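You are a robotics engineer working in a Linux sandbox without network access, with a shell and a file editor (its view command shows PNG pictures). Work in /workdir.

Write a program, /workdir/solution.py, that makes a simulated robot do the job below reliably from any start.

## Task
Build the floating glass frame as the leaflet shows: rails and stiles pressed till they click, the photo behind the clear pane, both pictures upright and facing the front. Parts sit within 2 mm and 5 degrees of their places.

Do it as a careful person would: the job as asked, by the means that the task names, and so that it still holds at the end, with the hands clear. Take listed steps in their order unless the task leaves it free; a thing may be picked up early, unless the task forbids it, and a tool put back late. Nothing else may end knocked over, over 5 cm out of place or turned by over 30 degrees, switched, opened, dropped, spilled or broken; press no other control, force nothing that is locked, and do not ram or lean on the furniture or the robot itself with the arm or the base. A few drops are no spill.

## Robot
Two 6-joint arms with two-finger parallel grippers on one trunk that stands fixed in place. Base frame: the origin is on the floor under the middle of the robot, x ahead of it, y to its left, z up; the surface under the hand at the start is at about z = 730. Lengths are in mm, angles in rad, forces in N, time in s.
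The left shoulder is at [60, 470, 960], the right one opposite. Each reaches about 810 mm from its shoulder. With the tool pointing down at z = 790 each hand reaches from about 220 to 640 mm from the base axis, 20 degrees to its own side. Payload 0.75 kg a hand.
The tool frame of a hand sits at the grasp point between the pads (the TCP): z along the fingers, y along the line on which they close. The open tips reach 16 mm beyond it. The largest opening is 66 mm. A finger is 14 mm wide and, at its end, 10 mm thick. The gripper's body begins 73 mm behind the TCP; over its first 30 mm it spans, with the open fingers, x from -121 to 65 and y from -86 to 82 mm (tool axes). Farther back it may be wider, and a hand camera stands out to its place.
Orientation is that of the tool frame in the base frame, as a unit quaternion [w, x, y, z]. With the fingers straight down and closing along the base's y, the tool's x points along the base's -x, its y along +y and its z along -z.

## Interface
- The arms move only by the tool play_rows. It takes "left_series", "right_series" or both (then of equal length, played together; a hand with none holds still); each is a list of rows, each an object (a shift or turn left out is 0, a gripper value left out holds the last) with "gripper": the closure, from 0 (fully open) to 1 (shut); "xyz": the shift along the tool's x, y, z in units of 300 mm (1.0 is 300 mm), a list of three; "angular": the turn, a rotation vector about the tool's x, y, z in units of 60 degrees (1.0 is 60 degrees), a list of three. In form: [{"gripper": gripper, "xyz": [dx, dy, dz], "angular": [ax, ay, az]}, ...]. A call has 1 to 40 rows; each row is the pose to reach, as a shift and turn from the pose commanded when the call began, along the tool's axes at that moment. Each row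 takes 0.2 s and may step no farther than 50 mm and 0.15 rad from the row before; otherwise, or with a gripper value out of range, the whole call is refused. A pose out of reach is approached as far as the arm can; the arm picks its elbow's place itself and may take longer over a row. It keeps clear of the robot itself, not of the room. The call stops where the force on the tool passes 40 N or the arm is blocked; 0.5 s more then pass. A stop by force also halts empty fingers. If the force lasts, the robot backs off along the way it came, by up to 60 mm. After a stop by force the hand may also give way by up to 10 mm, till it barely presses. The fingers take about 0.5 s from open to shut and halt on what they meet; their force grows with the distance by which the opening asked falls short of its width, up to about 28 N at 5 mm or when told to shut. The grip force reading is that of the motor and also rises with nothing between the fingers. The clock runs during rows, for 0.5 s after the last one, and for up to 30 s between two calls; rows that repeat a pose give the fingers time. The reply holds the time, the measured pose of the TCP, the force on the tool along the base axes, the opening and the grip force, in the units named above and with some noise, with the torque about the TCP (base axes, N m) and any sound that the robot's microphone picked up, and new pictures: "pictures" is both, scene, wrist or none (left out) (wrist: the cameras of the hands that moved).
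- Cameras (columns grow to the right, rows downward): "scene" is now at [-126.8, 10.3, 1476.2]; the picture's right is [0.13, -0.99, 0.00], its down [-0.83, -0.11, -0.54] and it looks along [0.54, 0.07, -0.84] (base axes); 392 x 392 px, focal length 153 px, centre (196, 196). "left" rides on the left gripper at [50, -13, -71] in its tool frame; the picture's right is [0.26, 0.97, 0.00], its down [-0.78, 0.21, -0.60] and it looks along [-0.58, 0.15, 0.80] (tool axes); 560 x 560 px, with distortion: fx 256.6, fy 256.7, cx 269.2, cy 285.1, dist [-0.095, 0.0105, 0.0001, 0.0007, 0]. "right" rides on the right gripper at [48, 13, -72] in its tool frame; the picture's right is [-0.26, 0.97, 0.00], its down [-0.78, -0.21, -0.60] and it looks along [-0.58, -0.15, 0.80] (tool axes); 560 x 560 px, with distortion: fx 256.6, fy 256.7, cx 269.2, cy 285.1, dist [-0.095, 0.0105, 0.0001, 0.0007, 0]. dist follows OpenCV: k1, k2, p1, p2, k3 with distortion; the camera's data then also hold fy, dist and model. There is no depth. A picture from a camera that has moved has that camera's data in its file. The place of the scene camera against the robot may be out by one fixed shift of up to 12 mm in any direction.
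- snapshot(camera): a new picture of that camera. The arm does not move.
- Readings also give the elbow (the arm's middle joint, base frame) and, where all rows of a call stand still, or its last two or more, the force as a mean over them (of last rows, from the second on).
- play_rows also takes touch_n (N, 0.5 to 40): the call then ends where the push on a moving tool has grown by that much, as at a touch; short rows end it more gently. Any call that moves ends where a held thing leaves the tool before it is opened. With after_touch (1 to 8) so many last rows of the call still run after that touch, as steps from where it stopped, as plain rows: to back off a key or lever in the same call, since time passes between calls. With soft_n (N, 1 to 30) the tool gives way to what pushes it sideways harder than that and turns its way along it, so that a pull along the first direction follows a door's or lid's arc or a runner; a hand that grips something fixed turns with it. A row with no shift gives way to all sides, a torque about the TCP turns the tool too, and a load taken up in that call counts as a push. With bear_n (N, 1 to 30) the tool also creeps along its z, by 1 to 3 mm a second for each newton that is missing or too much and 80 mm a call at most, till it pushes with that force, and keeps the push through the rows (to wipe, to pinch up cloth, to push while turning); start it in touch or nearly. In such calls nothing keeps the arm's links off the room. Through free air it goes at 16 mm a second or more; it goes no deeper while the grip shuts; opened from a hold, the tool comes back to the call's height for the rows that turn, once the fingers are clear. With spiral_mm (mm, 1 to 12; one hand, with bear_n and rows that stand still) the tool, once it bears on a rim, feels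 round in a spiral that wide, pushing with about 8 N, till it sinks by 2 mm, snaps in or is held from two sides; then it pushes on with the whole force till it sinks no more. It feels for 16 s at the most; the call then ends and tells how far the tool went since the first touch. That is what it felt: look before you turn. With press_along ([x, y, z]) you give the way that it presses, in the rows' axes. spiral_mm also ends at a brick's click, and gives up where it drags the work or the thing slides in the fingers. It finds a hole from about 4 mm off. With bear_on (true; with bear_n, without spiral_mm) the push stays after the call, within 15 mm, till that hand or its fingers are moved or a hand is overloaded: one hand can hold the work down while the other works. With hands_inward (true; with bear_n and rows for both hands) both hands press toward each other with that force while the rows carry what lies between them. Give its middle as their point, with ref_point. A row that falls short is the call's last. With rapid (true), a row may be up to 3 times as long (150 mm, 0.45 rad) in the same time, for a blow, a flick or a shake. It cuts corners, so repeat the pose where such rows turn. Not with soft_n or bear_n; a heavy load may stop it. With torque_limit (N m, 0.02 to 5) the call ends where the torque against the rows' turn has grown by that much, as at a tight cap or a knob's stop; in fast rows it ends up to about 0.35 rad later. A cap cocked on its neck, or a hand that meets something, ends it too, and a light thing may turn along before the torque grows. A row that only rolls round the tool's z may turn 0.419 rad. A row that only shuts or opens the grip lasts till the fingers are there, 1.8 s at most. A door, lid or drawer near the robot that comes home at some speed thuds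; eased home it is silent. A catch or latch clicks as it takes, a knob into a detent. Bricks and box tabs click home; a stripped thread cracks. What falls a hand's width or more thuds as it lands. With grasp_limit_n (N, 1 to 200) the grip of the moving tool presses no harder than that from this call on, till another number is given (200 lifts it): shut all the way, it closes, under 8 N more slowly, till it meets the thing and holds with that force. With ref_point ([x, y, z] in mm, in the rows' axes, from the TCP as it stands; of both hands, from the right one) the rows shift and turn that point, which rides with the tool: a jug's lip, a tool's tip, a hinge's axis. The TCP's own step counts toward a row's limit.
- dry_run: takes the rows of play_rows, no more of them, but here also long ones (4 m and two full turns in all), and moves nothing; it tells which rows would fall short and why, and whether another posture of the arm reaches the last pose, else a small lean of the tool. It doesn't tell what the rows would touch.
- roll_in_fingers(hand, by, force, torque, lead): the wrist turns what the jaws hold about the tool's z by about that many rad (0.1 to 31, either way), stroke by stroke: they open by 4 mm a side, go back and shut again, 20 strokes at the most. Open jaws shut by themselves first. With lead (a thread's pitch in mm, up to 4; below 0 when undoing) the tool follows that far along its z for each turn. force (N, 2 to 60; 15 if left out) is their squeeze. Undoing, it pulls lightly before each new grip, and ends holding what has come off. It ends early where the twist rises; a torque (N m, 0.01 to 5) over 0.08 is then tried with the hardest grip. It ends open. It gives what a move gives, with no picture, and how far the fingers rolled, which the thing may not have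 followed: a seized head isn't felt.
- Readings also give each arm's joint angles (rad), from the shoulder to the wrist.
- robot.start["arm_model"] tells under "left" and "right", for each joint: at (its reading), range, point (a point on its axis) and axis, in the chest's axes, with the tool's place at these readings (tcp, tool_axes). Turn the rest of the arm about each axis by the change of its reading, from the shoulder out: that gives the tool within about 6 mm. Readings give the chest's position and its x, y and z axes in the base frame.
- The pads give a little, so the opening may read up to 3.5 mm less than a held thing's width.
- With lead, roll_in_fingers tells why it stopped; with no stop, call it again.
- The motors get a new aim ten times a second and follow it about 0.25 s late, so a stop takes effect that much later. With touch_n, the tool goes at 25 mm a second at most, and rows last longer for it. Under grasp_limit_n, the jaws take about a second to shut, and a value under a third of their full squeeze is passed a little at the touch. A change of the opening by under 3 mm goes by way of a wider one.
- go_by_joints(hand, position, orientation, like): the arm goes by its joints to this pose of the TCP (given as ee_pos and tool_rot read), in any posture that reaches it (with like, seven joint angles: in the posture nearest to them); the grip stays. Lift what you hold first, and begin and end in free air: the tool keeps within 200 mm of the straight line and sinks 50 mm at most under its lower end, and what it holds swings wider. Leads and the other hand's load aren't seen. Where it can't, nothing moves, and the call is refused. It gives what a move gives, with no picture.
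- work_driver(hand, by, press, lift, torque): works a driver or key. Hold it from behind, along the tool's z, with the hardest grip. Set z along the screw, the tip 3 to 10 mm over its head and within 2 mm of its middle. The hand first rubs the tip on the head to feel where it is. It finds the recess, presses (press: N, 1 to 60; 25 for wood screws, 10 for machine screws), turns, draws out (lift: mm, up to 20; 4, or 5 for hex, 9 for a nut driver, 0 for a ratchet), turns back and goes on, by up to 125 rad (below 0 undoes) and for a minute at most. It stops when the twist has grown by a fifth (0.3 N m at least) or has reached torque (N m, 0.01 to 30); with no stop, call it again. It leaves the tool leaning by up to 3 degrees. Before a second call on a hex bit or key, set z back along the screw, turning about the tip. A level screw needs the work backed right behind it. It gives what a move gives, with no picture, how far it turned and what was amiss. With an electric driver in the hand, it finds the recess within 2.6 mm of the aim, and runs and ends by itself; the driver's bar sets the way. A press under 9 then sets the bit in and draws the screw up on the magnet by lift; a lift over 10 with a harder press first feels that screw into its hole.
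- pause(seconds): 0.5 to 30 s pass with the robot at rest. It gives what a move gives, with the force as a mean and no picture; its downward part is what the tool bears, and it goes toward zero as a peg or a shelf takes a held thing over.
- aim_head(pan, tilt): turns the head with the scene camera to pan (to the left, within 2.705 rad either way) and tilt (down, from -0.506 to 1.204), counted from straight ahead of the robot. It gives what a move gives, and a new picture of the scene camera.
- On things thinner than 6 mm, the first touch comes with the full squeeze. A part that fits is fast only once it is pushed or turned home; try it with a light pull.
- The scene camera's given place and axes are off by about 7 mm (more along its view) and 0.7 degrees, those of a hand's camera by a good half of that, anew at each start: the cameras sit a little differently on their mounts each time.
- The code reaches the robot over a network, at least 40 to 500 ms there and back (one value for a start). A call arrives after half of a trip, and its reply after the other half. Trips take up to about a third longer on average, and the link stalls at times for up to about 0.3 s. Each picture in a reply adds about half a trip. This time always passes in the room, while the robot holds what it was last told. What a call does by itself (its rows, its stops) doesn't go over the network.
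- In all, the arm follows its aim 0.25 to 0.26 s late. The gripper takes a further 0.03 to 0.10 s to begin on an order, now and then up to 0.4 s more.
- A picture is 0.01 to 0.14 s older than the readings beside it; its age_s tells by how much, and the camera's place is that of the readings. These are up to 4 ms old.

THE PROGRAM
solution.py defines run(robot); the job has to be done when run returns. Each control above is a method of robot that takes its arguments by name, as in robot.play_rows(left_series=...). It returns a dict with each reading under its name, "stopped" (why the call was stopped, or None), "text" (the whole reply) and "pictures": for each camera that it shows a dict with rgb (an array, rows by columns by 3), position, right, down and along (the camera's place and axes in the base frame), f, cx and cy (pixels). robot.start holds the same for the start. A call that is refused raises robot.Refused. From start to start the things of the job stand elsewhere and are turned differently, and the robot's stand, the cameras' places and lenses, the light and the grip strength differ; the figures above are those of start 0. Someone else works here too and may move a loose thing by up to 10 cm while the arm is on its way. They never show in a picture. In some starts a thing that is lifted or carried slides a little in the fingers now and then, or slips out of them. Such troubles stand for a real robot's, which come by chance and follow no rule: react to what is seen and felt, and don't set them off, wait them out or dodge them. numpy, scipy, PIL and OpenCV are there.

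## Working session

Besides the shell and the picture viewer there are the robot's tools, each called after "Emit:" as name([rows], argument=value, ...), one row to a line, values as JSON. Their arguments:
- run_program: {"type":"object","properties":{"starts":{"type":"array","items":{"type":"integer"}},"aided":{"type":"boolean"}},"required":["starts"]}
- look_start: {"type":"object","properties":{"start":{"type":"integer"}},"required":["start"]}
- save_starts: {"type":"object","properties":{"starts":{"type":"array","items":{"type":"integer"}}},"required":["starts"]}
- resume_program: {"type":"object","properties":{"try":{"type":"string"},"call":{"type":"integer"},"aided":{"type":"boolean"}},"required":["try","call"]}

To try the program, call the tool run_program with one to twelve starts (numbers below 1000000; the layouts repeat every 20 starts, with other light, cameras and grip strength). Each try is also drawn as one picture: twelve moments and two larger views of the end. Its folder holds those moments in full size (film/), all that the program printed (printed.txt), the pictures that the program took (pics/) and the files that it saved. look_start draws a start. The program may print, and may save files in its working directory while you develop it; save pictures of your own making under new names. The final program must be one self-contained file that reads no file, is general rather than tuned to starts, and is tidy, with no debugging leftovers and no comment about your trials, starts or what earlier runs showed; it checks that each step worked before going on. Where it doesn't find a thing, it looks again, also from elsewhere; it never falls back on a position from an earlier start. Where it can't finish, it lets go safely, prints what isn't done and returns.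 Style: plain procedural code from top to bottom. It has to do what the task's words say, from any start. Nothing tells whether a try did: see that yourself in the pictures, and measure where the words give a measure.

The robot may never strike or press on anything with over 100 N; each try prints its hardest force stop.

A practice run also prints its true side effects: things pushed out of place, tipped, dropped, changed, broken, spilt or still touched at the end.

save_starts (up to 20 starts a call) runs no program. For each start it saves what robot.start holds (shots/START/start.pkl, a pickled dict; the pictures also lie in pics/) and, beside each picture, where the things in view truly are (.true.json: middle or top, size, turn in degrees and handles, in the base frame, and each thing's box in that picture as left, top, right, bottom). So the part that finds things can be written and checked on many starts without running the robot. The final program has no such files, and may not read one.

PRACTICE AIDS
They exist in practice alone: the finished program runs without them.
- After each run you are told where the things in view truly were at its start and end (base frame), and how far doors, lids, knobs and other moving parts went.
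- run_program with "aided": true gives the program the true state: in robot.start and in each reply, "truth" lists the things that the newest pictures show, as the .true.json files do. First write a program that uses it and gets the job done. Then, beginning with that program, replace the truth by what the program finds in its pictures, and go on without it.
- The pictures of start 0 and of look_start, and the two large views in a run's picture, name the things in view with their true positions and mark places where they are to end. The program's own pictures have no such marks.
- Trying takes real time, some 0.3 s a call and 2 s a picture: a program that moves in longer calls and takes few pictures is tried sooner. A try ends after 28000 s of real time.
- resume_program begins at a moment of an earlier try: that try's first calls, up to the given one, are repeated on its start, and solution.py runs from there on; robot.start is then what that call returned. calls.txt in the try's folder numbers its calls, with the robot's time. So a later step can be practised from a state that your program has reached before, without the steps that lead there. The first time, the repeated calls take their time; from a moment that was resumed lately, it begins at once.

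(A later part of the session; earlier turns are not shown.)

View /workdir/pics/b.png

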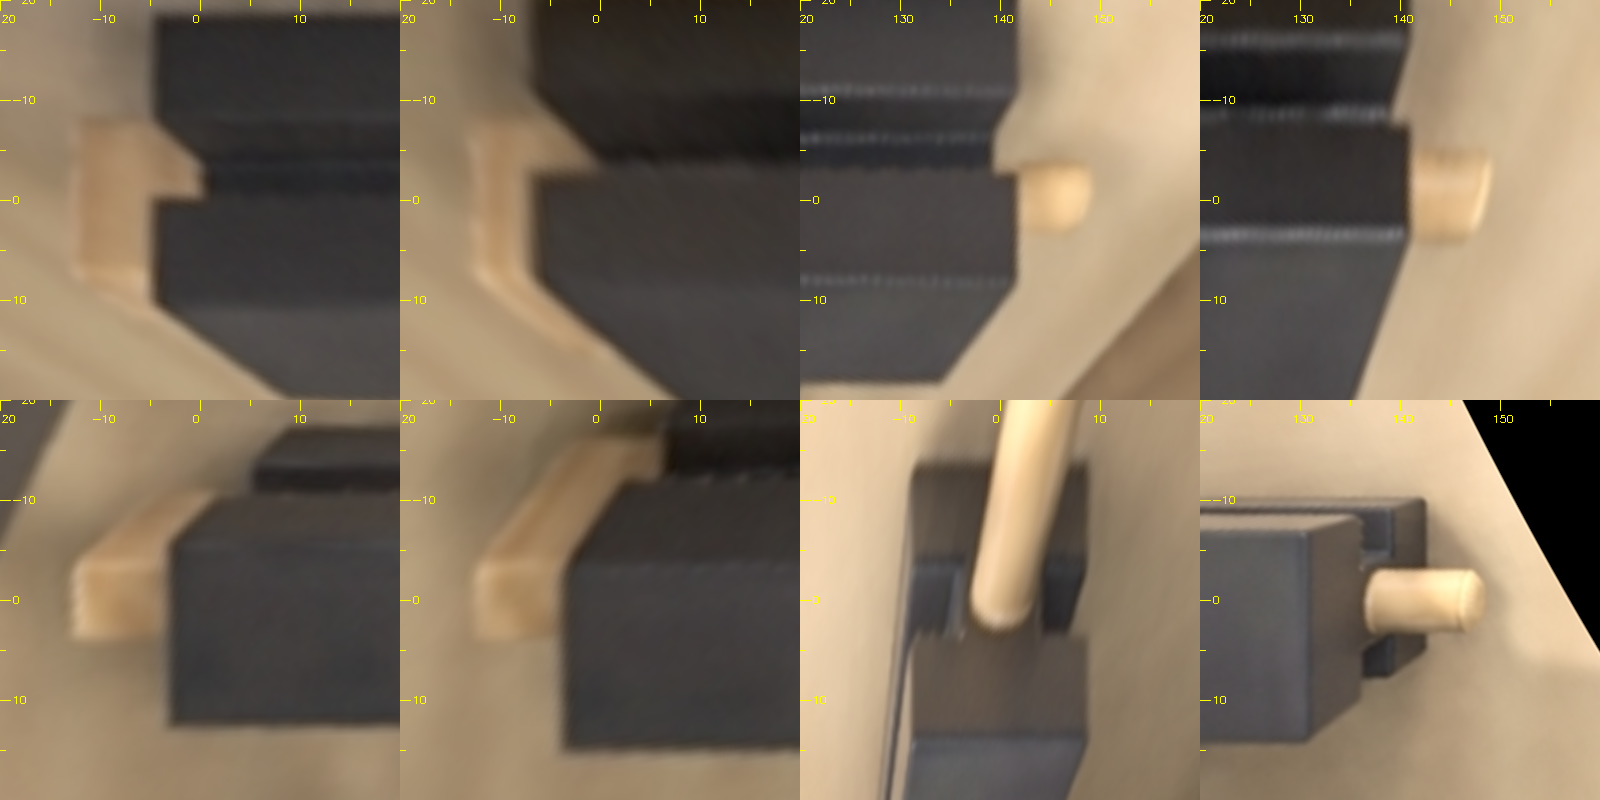

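```bash
cd /workdir && ls -la . dev runs && cat dev/geo.py dev/shapes.py
```

```text
.:
total 44
drwxr-xr-x  7 agent agent 4096 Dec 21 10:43 .
drwxr-xr-x 22 root  root  4096 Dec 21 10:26 ..
drwxr-xr-x  2 agent agent 4096 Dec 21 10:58 dev
drwxr-xr-x  2 agent agent 4096 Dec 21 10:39 pics
drwxr-xr-x  7 agent agent 4096 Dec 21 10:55 runs
drwxr-xr-x 22 agent agent 4096 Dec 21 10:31 shots
-rw-r--r--  1 agent agent 5214 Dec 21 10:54 solution.py
drwxr-xr-x  3 agent agent 4096 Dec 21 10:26 start0
-rw-r--r--  1 agent agent  738 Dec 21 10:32 tab.py

dev:
total 100
drwxr-xr-x 2 agent agent  4096 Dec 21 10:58 .
drwxr-xr-x 7 agent agent  4096 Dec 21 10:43 ..
-rw-r--r-- 1 agent agent  1137 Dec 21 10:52 a1.py
-rw-r--r-- 1 agent agent  1397 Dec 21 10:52 a2.py
-rw-r--r-- 1 agent agent  1707 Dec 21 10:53 a3.py
-rw-r--r-- 1 agent agent  1072 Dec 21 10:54 a4.py
-rw-r--r-- 1 agent agent  2039 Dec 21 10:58 a5.py
-rw-r--r-- 1 agent agent  6835 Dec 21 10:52 dbg.py
-rw-r--r-- 1 agent agent  2021 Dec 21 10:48 fing.py
-rw-r--r-- 1 agent agent  1413 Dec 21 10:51 geo.py
-rw-r--r-- 1 agent agent  1526 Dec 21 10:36 kin.py
-rw-r--r-- 1 agent agent  3724 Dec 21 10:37 lib0.py
-rw-r--r-- 1 agent agent  1907 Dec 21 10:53 models.py
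-rw-r--r-- 1 agent agent  7213 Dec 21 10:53 mounts.pkl
-rw-r--r-- 1 agent agent  3976 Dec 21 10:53 shapes.py
-rw-r--r-- 1 agent agent   644 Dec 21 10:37 sheet.py
-rw-r--r-- 1 agent agent  1174 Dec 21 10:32 t1.py
-rw-r--r-- 1 agent agent  1900 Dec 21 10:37 t2.py
-rw-r--r-- 1 agent agent  1255 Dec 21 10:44 t3.py
-rw-r--r-- 1 agent agent  1490 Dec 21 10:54 t4.py
-rw-r--r-- 1 agent agent 11461 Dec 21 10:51 vis.py

runs:
total 28
drwxr-xr-x 7 agent agent 4096 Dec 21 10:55 .
drwxr-xr-x 7 agent agent 4096 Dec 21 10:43 ..
drwxr-xr-x 3 agent agent 4096 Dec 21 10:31 002_start1
drwxr-xr-x 4 agent agent 4096 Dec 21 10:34 003_start0
drwxr-xr-x 4 agent agent 4096 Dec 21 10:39 004_start0
drwxr-xr-x 4 agent agent 4096 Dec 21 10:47 005_start0
drwxr-xr-x 4 agent agent 4096 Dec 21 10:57 006_start0
import itertools
import re

import cv2
import numpy as np
from scipy.spatial.transform import Rotation

# ---------------------------------------------------------------- poses (4 x 4, mm)

X, Y, Z = np.eye(3)
HANDS = ("left", "right")
OTHER = {"left": "right", "right": "left"}


def pose(p=(0, 0, 0), R=None):
    T = np.eye(4)
    T[:3, 3] = p
    if R is not None:
        T[:3, :3] = R
    return T


def shift(x=0.0, y=0.0, z=0.0):
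    return pose((x, y, z))


def turn(axis, degrees):
    return pose(R=Rotation.from_rotvec(np.radians(degrees) * np.asarray(axis, float)).as_matrix())


def inv(T):
    return pose(-T[:3, :3].T @ T[:3, 3], T[:3, :3].T)


def apply(T, points):
    return np.asarray(points, float) @ T[:3, :3].T + T[:3, 3]


def from_twist(d):
    return pose(d[:3], Rotation.from_rotvec(d[3:]).as_matrix())


def twist(T):
    return np.r_[T[:3, 3], Rotation.from_matrix(T[:3, :3]).as_rotvec()]


def unit(v):
    return v / np.maximum(np.linalg.norm(v, axis=-1, keepdims=True), 1e-9)


def aim(azimuth, tilt, roll=0.0):
    """Tool orientation: straight down, leaned by tilt toward azimuth, rolled about its own axis."""
    return turn(Z, azimuth) @ turn(Y, 180 - tilt) @ turn(Z, roll)


def spread(mm, degrees):
    """Covariance of a pose from its standard deviations (one or three of each)."""
    return np.diag(np.r_[np.ones(3) * mm, np.radians(np.ones(3) * degrees)] ** 2 + 1e-12)


# ---------------------------------------------------------------- shapes

UNKNOWN, BOARD, WALNUT, BLACK, PALE, WHITE, GLASS, STAND, HOLLOW, PRINT, HAND = range(11)
COLOURS = np.log([[125, 110, 95], [205, 175, 125], [125, 75, 55], [42, 42, 46], [215, 175, 115], [215, 212, 205],
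                  [110, 165, 145], [150, 105, 70], [18, 14, 12], [130, 95, 60], [35, 35, 35]])
CORNER_PAIRS = [(a, b) for a in range(8) for b in range(a) if bin(a ^ b).count("1") == 1]
FACES = [(0, 1, 3), (4, 7, 5), (0, 5, 1), (2, 3, 7), (0, 2, 6), (1, 7, 3)]


def box(x0, x1, y0, y1, z0, z1):
    return np.array(list(itertools.product((x0, x1), (y0, y1), (z0, z1))), float)


def wedge(z0, rect0, z1, rect1):
    """Corners of a solid that runs from one rectangle (x0, x1, y0, y1) to another."""
    corners = box(*rect0, z0, z1)
    corners[1::2] = box(*rect1, z0, z1)[1::2]
    return corners


def cut(blocks, hole):
    """The boxes that remain when a box is taken out of some boxes."""
    rest = []
    for block in blocks:
        lo, hi = block[0].copy(), block[7].copy()
        if (hole[0] >= hi).any() or (hole[7] <= lo).any():
            rest.append(block)
            continue
        for k in range(3):
            for end, limit, other in ((lo, hole[0, k], hi), (hi, hole[7, k], lo)):
                if lo[k] < limit < hi[k]:
                    far = other.copy()
                    far[k] = limit
                    rest.append(box(*np.sort([end, far], axis=0).T.ravel()))
                    end[k] = limit
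    return rest


def planes_of(corners):
    a, b, c = (corners[[face[k] for face in FACES]] for k in range(3))
    normals = unit(np.cross(b - a, c - a))
    normals *= np.sign(np.sum(normals * (a - corners.mean(0)), axis=1))[:, None]
    return np.c_[normals, np.sum(normals * a, axis=1)]


def shape(solids, holes=(), pins=(), pitch=3.0):
    """A rigid thing: solids as (corners, material), box holes in the first solid, round pins along z."""
    main = [solids[0][0]]
    for hole in holes:
        main = cut(main, hole)
    blocks = [(corners, solids[0][1]) for corners in main] + list(solids[1:])
    lines = [(c[a], c[b], 0.0) for c in [s[0] for s in solids] + list(holes) for a, b in CORNER_PAIRS]
    for x, y, z0, z1, radius in pins:
        blocks.append((box(x - .8 * radius, x + .8 * radius, y - .8 * radius, y + .8 * radius, z0, z1), PALE))
        lines += [(np.array([x, y, z0]), np.array([x, y, z1]), side * radius) for side in (-1, 1)]
    points, tangents, radii, line_ids = [], [], [], []
    for k, (a, b, radius) in enumerate(lines):
        length = np.linalg.norm(b - a)
        if length > 4:
            n = int(np.clip(length / pitch, 4, 40))
            points.append(a + np.outer((np.arange(n) + 1) / (n + 1), b - a))
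            tangents += [(b - a) / length] * n
            radii += [radius] * n
            line_ids += [k] * n
    return {"planes": np.array([planes_of(c) for c, _ in blocks]), "materials": np.array([m for _, m in blocks]),
            "outer": [planes_of(c) for c, _ in solids], "hollow": solids[0][0][[0, 7]] if len(holes) else None,
            "corners": np.vstack([c for c, _ in blocks]), "points": np.vstack(points), "tangents": np.array(tangents),
            "radii": np.array(radii), "lines": np.array(line_ids)}


def hand_solids(opening, grow=0.0):
    """The gripper in its tool frame: the fingers, then slider, body and the housing opposite the camera."""
    sections = [(16 + grow, (-1, 9, 0, 1)), (-35, (-21, 19, 5, 24)), (-47, (-27, 27, 6, 27)),
                (-58, (-28, 27, 8, 28)), (-75, (-18, 20, 8, 28))]
    sections = [(z, np.add(rect, [-grow, grow, -grow, grow])) for z, rect in sections]
    fingers = [(wedge(*b, *a) + [0, opening / 2, 0]) * [1, side, 1]
               for side in (-1, 1) for a, b in zip(sections, sections[1:])]
    return fingers + [box(-28, 24, -86, 86, -105, -73), box(-45, 35, -35, 35, -200, -105),
                      box(-121, -45, -25, 25, -145, -82)]
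```

```bash
cd /workdir && cat dev/vis.py dev/models.py
```

```text
# ---------------------------------------------------------------- seeing: fitting shapes to edges in pictures
# A node is a pose (T) on a parent node with a covariance (cov), and may carry a shape.

RNG = np.random.default_rng(0)


def node(T, cov=None, parent=None, form=None):
    return {"T": T, "cov": cov, "parent": parent, "shape": form}


def chain(n):
    return [] if n is None else chain(n["parent"]) + [n]


def where(n):
    return n["T"] if n["parent"] is None else where(n["parent"]) @ n["T"]


def project(view, points):
    """Pixels of points given in the camera's frame; far off the picture for what it cannot see."""
    xy = points[:, :2] / np.maximum(points[:, 2:], 1e-3)
    r2 = np.sum(xy * xy, axis=1, keepdims=True)
    k1, k2, p1, p2 = view["dist"][:4]
    bent = xy * (1 + k1 * r2 + k2 * r2 * r2) + 2 * xy * (xy @ [p2, p1])[:, None] + r2 * [p2, p1]
    return np.where(r2 < 4.5, bent * view["f"] + view["centre"], -1e4)


def rays_of(view, pixels):
    bent = (np.asarray(pixels, float) - view["centre"]) / view["f"]
    xy = bent
    k1, k2, p1, p2 = view["dist"][:4]
    for _ in range(12):
        r2 = np.sum(xy * xy, axis=1, keepdims=True)
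        xy = (bent - 2 * xy * (xy @ [p2, p1])[:, None] - r2 * [p2, p1]) / (1 + k1 * r2 + k2 * r2 * r2)
    return unit(np.c_[xy, np.ones(len(xy))])


def cast(things, origin, rays):
    """What rays from a point meet first: distance, material, surface normal and index of the thing."""
    count = len(rays)
    depth, material = np.full(count, np.inf), np.full(count, UNKNOWN)
    normal, owner = np.zeros((count, 3)), np.full(count, -1)
    for index, thing in enumerate(things):
        T, form = where(thing), thing["shape"]
        start, ways = apply(inv(T), origin), rays @ T[:3, :3]
        planes = form["planes"]
        slope = np.einsum("nk,bfk->nbf", ways, planes[..., :3], optimize=True)
        slope[np.abs(slope) < 1e-9] = 1e-9
        reach = (planes[..., 3] - planes[..., :3] @ start) / slope
        entries = np.where(slope < 0, reach, -np.inf)
        enter, leave = entries.max(2), np.where(slope > 0, reach, np.inf).min(2)
        enter[(enter > leave) | (enter < 1)] = np.inf
        block = enter.argmin(1)
        distance = enter[np.arange(count), block]
        nearer = np.flatnonzero(distance < depth)
        block = block[nearer]
        depth[nearer], owner[nearer] = distance[nearer], index
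        material[nearer] = form["materials"][block]
        normal[nearer] = planes[block, entries[nearer, block].argmax(1), :3] @ T[:3, :3].T
        if form["hollow"] is not None:
            spot = start + ways[nearer] * distance[nearer, None]
            inside = ((spot > form["hollow"][0] + .02) & (spot < form["hollow"][1] - .02)).all(1)
            material[nearer[inside]] = HOLLOW
    return depth, material, normal, owner


def visible_edges(view, things, targets):
    """Points on the edges of the target things that the view should show, with the colour step at each."""
    camera = where(view["node"])
    size = view["image"].shape[0]
    parts = []
    for thing in targets:
        T, form = where(thing), thing["shape"]
        points, tangents = apply(T, form["points"]), form["tangents"] @ T[:3, :3].T
        points = points + form["radii"][:, None] * unit(np.cross(tangents, points - camera[:3, 3]))
        pixels = project(view, apply(inv(camera), points))
        along = project(view, apply(inv(camera), points + .1 * tangents)) - pixels
        keep = (pixels > 5).all(1) & (pixels < size - 6).all(1) & (np.linalg.norm(along, axis=1) > .02)
        index = [thing is t for t in things].index(True)
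        parts.append((points[keep], pixels[keep], unit(along[keep]), np.full(keep.sum(), index),
                      form["lines"][keep] + 1000 * index, form["radii"][keep]))
    points, pixels, along, owner, line, radius = (np.concatenate(p) for p in zip(*parts))
    across = along[:, ::-1] * [-1, 1]
    distance = np.linalg.norm(points - camera[:3, 3], axis=1)
    sides = []
    for side in (1, -1):
        offset = side * (0.05 + .25 * np.abs(radius) * view["f"][0] / distance)
        sides.append(cast(things + view["blockers"], camera[:3, 3],
                          rays_of(view, pixels + offset[:, None] * across) @ camera[:3, :3].T))
    (da, ma, na, oa), (db, mb, nb, ob) = sides
    slack = 1.0 + 3 * np.abs(radius)
    keep = (np.minimum(da, db) > distance - slack) & (ma != HAND) & (mb != HAND)
    keep &= ((oa == owner) & (da < distance + 2 * slack)) | ((ob == owner) & (db < distance + 2 * slack))
    keep &= (ma != mb) | (np.sum(na * nb, axis=1) < .8)
    keep &= (ma != HOLLOW) | (mb != HOLLOW)
    step = COLOURS[ma] - COLOURS[mb]
    step -= .7 * step.mean(1, keepdims=True)
    signed = np.abs(step).sum(1) > .15
    step[~signed] = 1
    return {"points": points[keep], "pixels": pixels[keep], "across": across[keep], "owner": owner[keep],
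            "line": line[keep], "signed": signed[keep], "step": unit(step[keep]), "sides": np.c_[ma, mb][keep]}


def edge_candidates(view, edges, reach):
    """For each edge point the best colour steps across it within reach: their offsets (px) and strengths."""
    offsets = np.arange(-reach - 2, reach + 2.1, .5)
    across = edges["across"]
    profile = 0
    for slide in (-1.5, 0, 1.5):
        at = edges["pixels"] + slide * across[:, ::-1] * [-1, 1]
        grid = (at[:, None] + offsets[None, :, None] * across[:, None]).astype(np.float32)
        profile = profile + cv2.remap(view["image"], grid, None, cv2.INTER_CUBIC, borderMode=cv2.BORDER_REPLICATE) / 3
    rise = profile[:, 4:] - profile[:, :-4]
    level = (profile[:, 4:] + profile[:, :-4]) / 2
    contrast = np.einsum("nsc,nc->ns", rise / level, edges["step"])
    slope = np.einsum("nsc,nc->ns", rise, edges["step"] / level.mean(1))
    flip = np.where(edges["signed"][:, None], 1, np.sign(contrast))
    contrast, slope = contrast * flip, slope * flip
    left, mid, right = slope[:, :-2], slope[:, 1:-1], slope[:, 2:]
    peak = np.where((mid > left) & (mid >= right), np.maximum(contrast[:, 1:-1], 0), 0)
    best = np.argsort(-peak, axis=1)[:, :2 + int(reach // 3)]
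    left, mid, right, peak = (np.take_along_axis(a, best, 1) for a in (left, mid, right, peak))
    place = offsets[3:-3][best] + .25 * (left - right) / np.minimum(left - 2 * mid + right, -1e-9)
    return np.where(peak > 0, place, 0), peak ** 2 / (peak ** 2 + .12 ** 2) * np.where(edges["signed"], 1, .6)[:, None]


def edge_jacobian(view, edges, things, free):
    """How far each edge point moves across its edge (px) when the free nodes move."""
    camera = where(view["node"])
    local = apply(inv(camera), edges["points"])
    gradient = np.stack([np.sum((project(view, local + .01 * axis) - edges["pixels"]) * edges["across"], axis=1) / .01
                         for axis in (X, Y, Z)], axis=1) @ camera[:3, :3].T
    J = np.zeros((len(local), 6 * len(free)))
    for k, n in enumerate(free):
        carries = np.array([any(n is c for c in chain(t)) for t in things], float)[edges["owner"]]
        carries -= any(n is c for c in chain(view["node"]))
        T = where(n)
        g = gradient @ T[:3, :3] * carries[:, None]
        J[:, 6 * k:6 * k + 6] = np.c_[g, np.cross(apply(inv(T), edges["points"]), g)]
    return J


def agreement(residuals, place, strength, width):
    """Per point and candidate: how well it bears out the given offsets of the edge points."""
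    return strength * np.exp(-.5 * ((residuals[..., None] - place) / width) ** 2)


def coarse_search(J, place, strength, mean, cov):
    """The change of the poses that most edge points agree on, by sampling ever closer to the best samples."""
    pick = RNG.permutation(len(J))[:260]
    J, place, strength = J[pick], place[pick], strength[pick]
    grid = np.arange(-60, 60.1, .5)
    precision, centre, scatter = np.linalg.inv(cov), mean, cov
    for width in (4, 3, 2.5, 2, 1.6, 1.3, 1.1, 1):
        table = np.log1p(4 * agreement(grid[:, None], place, strength, width).max(2)).T.astype(np.float32)
        trials = centre + RNG.standard_normal((1500, len(mean))) @ np.linalg.cholesky(scatter).T
        trials[0], trials[1] = centre, mean
        cells = np.clip(np.rint((trials @ J.T + 60) * 2), 0, len(grid) - 1).astype(int)
        cost = 1.5 * np.einsum("nk,kl,nl->n", trials - mean, precision, trials - mean)
        cost -= table[np.arange(len(J)), cells].sum(1) * 260 / max(len(J), 100)
        best = trials[np.argsort(cost)[:40]]
        centre = best[:10].mean(0)
        scatter = .8 * np.cov(best.T) + .1 * scatter
    return best[0]


def fit(views, things, targets, free, reaches=(14, 5, 3)):
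    """Move the free nodes so that the targets' edges lie on the pictures' edges; update their covariances.

    Returns for each target the share of its edge points that were found and their number."""
    start = [n["T"] for n in free]
    prior = np.zeros((6 * len(free),) * 2)
    for k, n in enumerate(free):
        prior[6 * k:6 * k + 6, 6 * k:6 * k + 6] = n["cov"]
    precision = np.linalg.inv(prior)
    for reach in reaches:
        found = [(v, e) for v in views for e in [visible_edges(v, things, targets)] if len(e["owner"])]
        if not found:
            return [(0.0, 0)] * len(targets)
        J = np.vstack([edge_jacobian(v, e, things, free) for v, e in found])
        place, strength = (np.vstack(a) for a in zip(*[edge_candidates(v, e, reach) for v, e in found]))
        line = np.concatenate([e["line"] + 100000 * k for k, (_, e) in enumerate(found)])
        _, line, members = np.unique(line, return_inverse=True, return_counts=True)
        trust = 1 / (.3 ** 2 + members[line] * .2 ** 2)
        back = np.concatenate([twist(inv(n["T"]) @ T) for n, T in zip(free, start)])
        change = coarse_search(J, place, strength, back, prior) if reach > 8 else np.zeros(len(back))
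        for width in (1.5, 1.5, 1.2, 1, 1, .8, .8) if reach > 3 else (.8, .7, .6, .6, .6):
            votes = agreement(J @ change, place, strength, width)
            total = votes.sum(1) + 1e-9
            weight = total / (total + .25) * trust
            information = precision + J.T @ (J * weight[:, None])
            change = np.linalg.solve(information, precision @ back + J.T @ (weight * (votes * place).sum(1) / total))
        for k, n in enumerate(free):
            n["T"] = n["T"] @ from_twist(change[6 * k:6 * k + 6])
    cov = np.linalg.inv(information)
    for k, n in enumerate(free):
        n["cov"] = cov[6 * k:6 * k + 6, 6 * k:6 * k + 6]
    hit = agreement(J @ change, place, strength, .8).max(1) > .2
    owner = np.concatenate([e["owner"] for _, e in found])
    counted = np.concatenate([e["signed"] for _, e in found])
    mine = [counted & (owner == [t is thing for thing in things].index(True)) for t in targets]
    return [(float(hit[m].mean()) if m.any() else 0.0, int(hit[m].sum())) for m in mine]


def make_view(picture, camera_node, blockers=()):
    image = cv2.GaussianBlur(picture["rgb"].astype(np.float32), (0, 0), .5) + 12
    return {"image": image, "node": camera_node, "blockers": list(blockers),
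            "f": np.array([picture["f"], picture.get("fy", picture["f"])]),
            "centre": np.array([picture["cx"], picture["cy"]]) - .5, "dist": np.array(picture.get("dist", np.zeros(5)))}


def camera_pose(picture):
    axes = np.c_[picture["right"], picture["down"], picture["along"]]
    return pose(picture["position"], Rotation.from_matrix(axes).as_matrix())

D=dict(p0=-40.5,p1=-11.5,pl=66.6,pd=6,s0=33.2,s1=39.2,sl=91,
  gw=3.5,gd=5,gl=53,mw=8,m0=53,m1=61, sh=138,sg=3.5,sd=5,tw=7.5,tt=3.5,th=10,dr=3,dh=11,rh=16,
  bw=12,bb=14,bt=14,qw=33,q0=25,q1=121,kx=12,ky=30,kh=16,ks=2.5)
def plinth(d): return shape([(box(-55,55,-110,110,-20,0),WALNUT)],[box(d['p0'],d['p1'],-d['pl'],d['pl'],-d['pd'],0),box(d['s0'],d['s1'],-d['sl'],d['sl'],-12,0)])
def rail(d): return shape([(box(-14,14,-66,66,0,24),BLACK)],[box(-d['gw'],d['gw'],-d['m0'],d['m0'],24-d['gd'],24),box(-d['mw'],d['mw'],d['m0'],d['m1'],12,24),box(-d['mw'],d['mw'],-d['m1'],-d['m0'],12,24)])
def stile(d): return shape([(box(-14,14,-9,9,0,d['sh']),BLACK),(box(-d['tw'],d['tw'],-d['tt'],d['tt'],-d['th'],0),PALE)],
    [box(-d['sg'],d['sg'],9-d['sd'],9,0,d['sh']),box(-d['sg'],d['sg'],-9,d['sd']-9,0,d['sh'])],[(0,0,d['sh'],d['sh']+d['dh']-2,d['dr'])])
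def top(d): return shape([(box(-14,14,-66,66,0,d['rh']),BLACK)])
def backdrop(d): return shape([(box(-2.5,2.5,-90,90,0,215),WHITE),(box(-2.55,-2.5,d['bw']-90,90-d['bw'],d['bb'],215-d['bt']),PRINT)],pitch=5)
def board(d): return shape([(box(-175,175,-400,400,-9,0),BOARD)],pitch=12)
MOUNT0={h:pose([48.4,s*12.9,-72.1],Rotation.from_matrix(np.c_[[-s*.256,.967,0],np.cross([-.577,-s*.153,.802],[-s*.256,.967,0]),[-.577,-s*.153,.802]]).as_matrix()) for h,s in (('left',-1),('right',1))}
def finger(side):
    return shape([(wedge(-28,(-16.4,17.5,3.85,20.6),16,(-1.2,8.8,-.15,1.25))*[1,side,1],BLACK),
                  (wedge(-60,(-34,31,4,32),-24,(-23,20,2,25))*[1,side,1],HAND)],pitch=1.5)
def calibrate(r,h):
    best=None
    for k in range(4):
        cam=node(MOUNT0[h],spread((4,4,7),.3)); F=[node(shift(0,s*r[h+'_opening']/2,0),form=finger(s)) for s in (-1,1)]
        q=fit([make_view(r['pictures'][h],cam)],F,F,[cam],(55,14,5,3)); sc=q[0][0]+q[1][0]
        if best is None or sc>best[0]: best=(sc,cam['T'])
        if sc>1.5: break
    return best[1]
```

```bash
cd /workdir && cat dev/dbg.py dev/lib0.py dev/sheet.py
```

```text
def overlay(view, things, targets, scale=2, gamma=0.7, text=''):
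    im=np.clip(view['image']-12,0,255)[...,::-1]
    im=(255*(im/255)**gamma).astype(np.uint8)
    im=cv2.resize(im,None,fx=scale,fy=scale,interpolation=cv2.INTER_CUBIC)
    e=visible_edges(view,things,targets)
    if len(e['owner']):
        pl,st=edge_candidates(view,e,3)
        ok=agreement(np.zeros(len(pl)),pl,st,.8).max(1)>.2
        for p,o,s in zip(e['pixels'],ok,e['signed']):
            q=((p+.5)*scale-.5)*16
            cv2.circle(im,(int(q[0]),int(q[1])),16,((0,255,0) if s else (255,255,0)) if o else ((0,0,255) if s else (255,0,255)),-1,cv2.LINE_AA,4)
    if im.shape[0]>=560*scale: im=im[::-1,::-1].copy()
    cv2.putText(im,text,(5,18),0,0.55,(0,255,255),1)
    return im
def montage(ims,path,w=3):
    ims=list(ims); w=min(w,len(ims))
    ims=[cv2.resize(i,ims[0].shape[1::-1]) for i in ims]
    while len(ims)%w: ims.append(np.zeros_like(ims[0]))
    cv2.imwrite(path,np.vstack([np.hstack(ims[i:i+w]) for i in range(0,len(ims),w)]))
def tw(T):
    d=twist(T); return np.r_[d[:3],np.degrees(d[3:])].round(2)
def sd(n):
    d=np.sqrt(np.diag(n['cov'])); return np.r_[d[:3],np.degrees(d[3:])].round(2)
def read_pose(r,h):
    q=r[h+'_tool_rot']; return pose(r[h+'_ee_pos'],Rotation.from_quat([*q[1:],q[0]]).as_matrix())
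np.set_printoptions(precision=2,suppress=True,linewidth=220)
import pickle,time,sys
def rectify(view,T,u,v,ru,rv_,k=4,gamma=0.7,w=0):
    """picture on the plane of frame T spanned by axes u, v (offset w along the third axis); ticks each 10 mm"""
    us=np.arange(ru[0],ru[1],1/k); vs=np.arange(rv_[0],rv_[1],1/k)
    P=us[None,:,None]*u+vs[:,None,None]*v+w*np.abs(np.cross(u,v))
    px=project(view,apply(inv(where(view['node']))@T,P.reshape(-1,3))).reshape(len(vs),len(us),2).astype(np.float32)
    im=np.clip(cv2.remap(view['image'],px,None,cv2.INTER_CUBIC)-12,0,255)[...,::-1]
    im=np.ascontiguousarray((255*(im/255)**gamma).astype(np.uint8))
    for a in range(int(np.ceil(ru[0]/5))*5,int(ru[1]),5):
        x=int((a-ru[0])*k); cv2.line(im,(x,0),(x,10 if a%10==0 else 5),(0,255,255))
        if a%(10 if k>3 else 20)==0: cv2.putText(im,str(a),(x-8,22),0,0.35,(0,255,255))
    for a in range(int(np.ceil(rv_[0]/5))*5,int(rv_[1]),5):
        y=int((a-rv_[0])*k); cv2.line(im,(0,y),(10 if a%10==0 else 5,y),(0,255,255))
        if a%(10 if k>3 else 20)==0: cv2.putText(im,str(a),(12,y+3),0,0.35,(0,255,255))
    return im
def bundle(views, things, targets, free, builders={}, dims={}, intr=False, iters=4, extra=(), reach=3, quiet=False):
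    """offline: free nodes + named dimensions (builders: index of thing -> f(dims) -> shape) + intrinsics per camera name"""
    names=list(dims); start=[n['T'] for n in free]; d0=dict(dims)
    cams=sorted({v.get('name','c') for v in views}) if intr else []
    i0={c:[np.r_[v['f'][0],v['centre'],v['dist'][0]] for v in views if v.get('name','c')==c][0] for c in cams}
    for it in range(iters):
        for k,b in builders.items(): things[k]['shape']=b(dims)
        rows=[];res=[];W=[];info=[]
        for vi,v in enumerate(views):
            e=visible_edges(v,things,targets)
            if not len(e['owner']): continue
            J=edge_jacobian(v,e,things,free); cam=where(v['node']); loc=apply(inv(cam),e['points'])
            Jd=np.zeros((len(J),len(names)+4*len(cams)+1))
            for k,b in builders.items():
                m=np.flatnonzero(e['owner']==k)
                if not len(m): continue
                T=where(things[k]); f0=things[k]['shape']
                def pts(f):
                    P=apply(T,f['points']); t=f['tangents']@T[:3,:3].T
                    return P+f['radii'][:,None]*unit(np.cross(t,P-cam[:3,3]))
                P0=pts(f0); idx=np.linalg.norm(P0[None]-e['points'][m][:,None],axis=2).argmin(1)
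                for j,nm in enumerate(names):
                    f1=b({**dims,nm:dims[nm]+1e-3}); s=1e-3
                    if len(f1['points'])!=len(P0): f1=b({**dims,nm:dims[nm]-1e-3}); s=-1e-3
                    Jd[m,j]=np.sum((project(v,apply(inv(cam),pts(f1)[idx]))-e['pixels'][m])*e['across'][m],1)/s
            if intr:
                o=len(names)+4*cams.index(v.get('name','c'))
                for j,w in enumerate(({**v,'f':v['f']+1e-3},{**v,'centre':v['centre']+[1e-3,0]},{**v,'centre':v['centre']+[0,1e-3]},{**v,'dist':v['dist']+[1e-3,0,0,0,0]})):
                    Jd[:,o+j]=np.sum((project(w,loc)-e['pixels'])*e['across'],1)/1e-3
            lum=COLOURS.mean(1); Jd[:,-1]=np.tanh(lum[e['sides'][:,0]]-lum[e['sides'][:,1]])*('bias' in extra)
            pl,st=edge_candidates(v,e,reach); a=agreement(np.zeros(len(pl)),pl,st,1.0 if it<iters-2 else .7); b_=a.argmax(1); ar=np.arange(len(pl))
            _,li,mem=np.unique(e['line'],return_inverse=True,return_counts=True)
            rows.append(np.c_[J,Jd]); res.append(pl[ar,b_]); W.append(a[ar,b_]/(.09+mem[li]*.04)); info.append(np.c_[np.full(len(pl),vi),e['line']])
        A=np.vstack(rows); r=np.concatenate(res); w=np.concatenate(W); n=A.shape[1]; Pm=np.zeros((n,n)); back=np.zeros(n)
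        for k,nd in enumerate(free): Pm[6*k:6*k+6,6*k:6*k+6]=np.linalg.inv(nd['cov']); back[6*k:6*k+6]=twist(inv(nd['T'])@start[k])
        o=6*len(free)
        for j,nm in enumerate(names): Pm[o+j,o+j]=1/4; back[o+j]=d0[nm]-dims[nm]
        o2=o+len(names)
        for j in range(4*len(cams)): Pm[o2+j,o2+j]=1/(25,25,25,.0004)[j%4]
        Pm[-1,-1]=1
        H=Pm+A.T@(A*w[:,None]); x=np.linalg.solve(H,Pm@back+A.T@(w*r)); s=np.sqrt(np.diag(np.linalg.inv(H)))
        for k,nd in enumerate(free): nd['T']=nd['T']@from_twist(x[6*k:6*k+6])
        for j,nm in enumerate(names): dims[nm]+=x[o+j]
        for v in views if intr else ():
            y=x[o2+4*cams.index(v.get('name','c')):][:4]; v['f']=v['f']+y[0]; v['centre']=v['centre']+y[1:3]; v['dist']=v['dist']+[y[3],0,0,0,0]
    rr=r-A@x
    if not quiet:
        print('rms',np.sqrt(np.sum(w*rr**2)/w.sum()).round(3),'bias %.2f+-%.2f'%(x[-1],s[-1]))
        print(' '.join('%s=%.2f(%.2f)'%(nm,dims[nm],s[o+j]) for j,nm in enumerate(names)))
        for j,c in enumerate(cams):
            v=[v for v in views if v.get('name','c')==c][0]; print(c,'df,dcx,dcy,dk1',(np.r_[v['f'][0],v['centre'],v['dist'][0]]-i0[c])*[1,1,1,100],s[o2+4*j:][:4]*[1,1,1,100])
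    for k,b in builders.items(): things[k]['shape']=b(dims)
    return np.vstack(info),rr,w
def hand_view(r,h,T0=None,cov=None,mount=None,grow=6):
    p=r['pictures'][h]; T=read_pose(r,h)
    tool=node(T@(np.eye(4) if T0 is None else T0),spread(7,2.5) if cov is None else cov)
    cam=node(inv(T)@camera_pose(p),parent=tool) if mount is None else node(mount,parent=tool)
    hand=node(np.eye(4),parent=tool,form=shape([(c,HAND) for c in hand_solids(r[h+'_opening'],grow)]))
    v=make_view(p,cam,[hand]); v['name']=h; v['tool']=tool; v['read']=T; v['r']=r
    return v
import numpy as np, cv2, pickle, time
from scipy.spatial.transform import Rotation as Rot
np.set_printoptions(precision=2, suppress=True, linewidth=200)
S = {}
def qR(q): return Rot.from_quat([q[1], q[2], q[3], q[0]]).as_matrix()
def rv(v): return Rot.from_rotvec(v).as_matrix()
def vr(R): return Rot.from_matrix(R).as_rotvec()
def Rx(d): return rv([np.radians(d), 0, 0])
def Ry(d): return rv([0, np.radians(d), 0])
def Rz(d): return rv([0, 0, np.radians(d)])
def rz(a): c,s=np.cos(a),np.sin(a); return np.array([[c,-s,0],[s,c,0],[0,0,1.]])
def ry(a): c,s=np.cos(a),np.sin(a); return np.array([[c,0,s],[0,1.,0],[-s,0,c]])
DOWN = np.diag([-1., 1, -1])
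def ori(az, tilt, roll=0): return Rz(az) @ Ry(-tilt) @ DOWN @ Rz(roll)
SH={'left':np.array([60,470,960.]),'right':np.array([60,-470,960.])}
SG={'left':-1,'right':1}
L1=np.hypot(300,60); A1=np.arctan2(60,300); L2=300.; L3=199.8
LO=np.array([-3.054,-1.815,0,0.035,-3.054,-1.833,-3.054]); HI=np.array([3.054,1.222,0,3.107,3.054,2.199,3.054])
def fk(h,q):
    s=SG[h]
    R=rz(s*q[0])@ry(q[1]); p=SH[h]+R@[60,0,300]
    R=R@ry(q[3]); p=p+R@[0,0,L2]
    R=R@rz(s*q[4])@ry(q[5])@rz(s*q[6])
    return p+R@[0,0,L3],R
def ik_all(h,p,R):
    s=SG[h]; w=np.array(p,float)-L3*R[:,2]-SH[h]; d=np.linalg.norm(w)
    if d>L1+L2-1: return [],d
    hd=np.arctan2(w[1],w[0]); el=np.arctan2(np.hypot(w[0],w[1]),w[2])
    a=np.arccos((L1**2+d*d-L2**2)/(2*L1*d)); b=np.arccos((L2**2+d*d-L1**2)/(2*L2*d))
    q1=el-a-A1; q3=el+b-q1
    M=(rz(hd)@ry(el+b)).T@R; out=[]
    for sg in (1,-1):
        q5=sg*np.arccos(np.clip(M[2,2],-1,1)); q4=np.arctan2(sg*M[1,2],sg*M[0,2]); q6=np.arctan2(sg*M[2,1],-sg*M[2,0])
        q=np.array([s*hd,q1,0,q3,s*q4,q5,s*q6])
        if (q>=LO).all() and (q<=HI).all(): out.append(q)
    return out,d
def meas(h, r=None):
    r = r or S['r']
    return np.array(r[h + '_ee_pos']), qR(r[h + '_tool_rot'])
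def init(robot):
    S['robot'] = robot; S['r'] = robot.start; S['log'] = []
    for h in ('left', 'right'): S[h] = meas(h)
def rows_to(h, p, R, n=None, step=40., astep=0.13, grip=None, hold=0):
    p0, R0 = S[h]
    d = R0.T @ (np.array(p, float) - p0); w = Rot.from_matrix(R0.T @ R).as_rotvec()
    n = n or max(1, int(np.ceil(max(np.linalg.norm(d) / step, np.linalg.norm(w) / astep))))
    rows = []
    for i in list(range(1, n + 1)) + [n] * hold:
        row = {'xyz': list(d * i / n / 300), 'angular': list(w * i / n / (np.pi / 3))}
        if grip is not None: row['gripper'] = grip
        rows.append(row)
    return rows
def move(h, p, R, pictures=None, hold=1, grip=None, step=40., tag='', n=None, **kw):
    p=np.array(p,float)
    qs,d=ik_all(h,p,R)
    if not qs: print('UNREACHABLE',h,p,d); return None
    if pictures: kw['pictures'] = pictures
    r = S['robot'].play_rows(**{h + '_series': rows_to(h, p, R, n=n, grip=grip, hold=hold, step=step)}, **kw)
    S['r'] = r; S[h] = (p, R)
    pm, Rm = meas(h)
    print(len(S['log']),tag,h, 'cmd', p, 'err', pm - p, np.degrees(vr(Rm @ R.T)), 'F', r[h + '_contact_force'], 'op',r[h+'_opening'], 'stop', r['stopped'])
    extra=[l for l in r['text'].split('\n') if not l.startswith(('left_','right_','chest','head','t:')) and 'joints allow' not in l]
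    if extra: print('    ',extra)
    if r['stopped'] or 'out of reach' in r['text']: S[h]=(pm,Rm)
    r=dict(r); r['tag']=tag; r['cmd']=(h,p,R); S['log'].append(r)
    return r
def snap(c,tag=''):
    r=dict(S['robot'].snapshot(camera=c)); r['tag']=tag; 
    for k,v in S['r'].items(): r.setdefault(k,v)
    S['log'].append(r); return r
def view(h,T,az,tilt,d,roll=0,x=20,tag=''):
    R=ori(az,tilt,roll); return move(h,np.array(T,float)-R@[x,0,d],R,'wrist',tag=tag)
def save():
    pickle.dump([dict(x) for x in S['log']], open('log.pkl', 'wb'))
import sys,pickle,numpy as np,cv2
# sheet.py run idx... : montage of logged pictures (turned upright)
run=sys.argv[1]; L=pickle.load(open(f'{run}/log.pkl','rb'))
ims=[]
for a in sys.argv[2:]:
    i=int(a)
    for c,p in L[i]['pictures'].items():
        im=p['rgb'][...,::-1].copy()
        if c!='scene': im=im[::-1,::-1].copy()
        else: im=cv2.resize(im,(560,560))
        cv2.putText(im,f'{i} {c} {L[i]["tag"]}',(5,20),0,0.6,(0,255,255),1); ims.append(im)
n=len(ims); w=3 if n>4 or n==3 else 2
while len(ims)%w: ims.append(np.zeros_like(ims[0]))
cv2.imwrite('pics/a.png',np.vstack([np.hstack(ims[i:i+w]) for i in range(0,len(ims),w)]))
```

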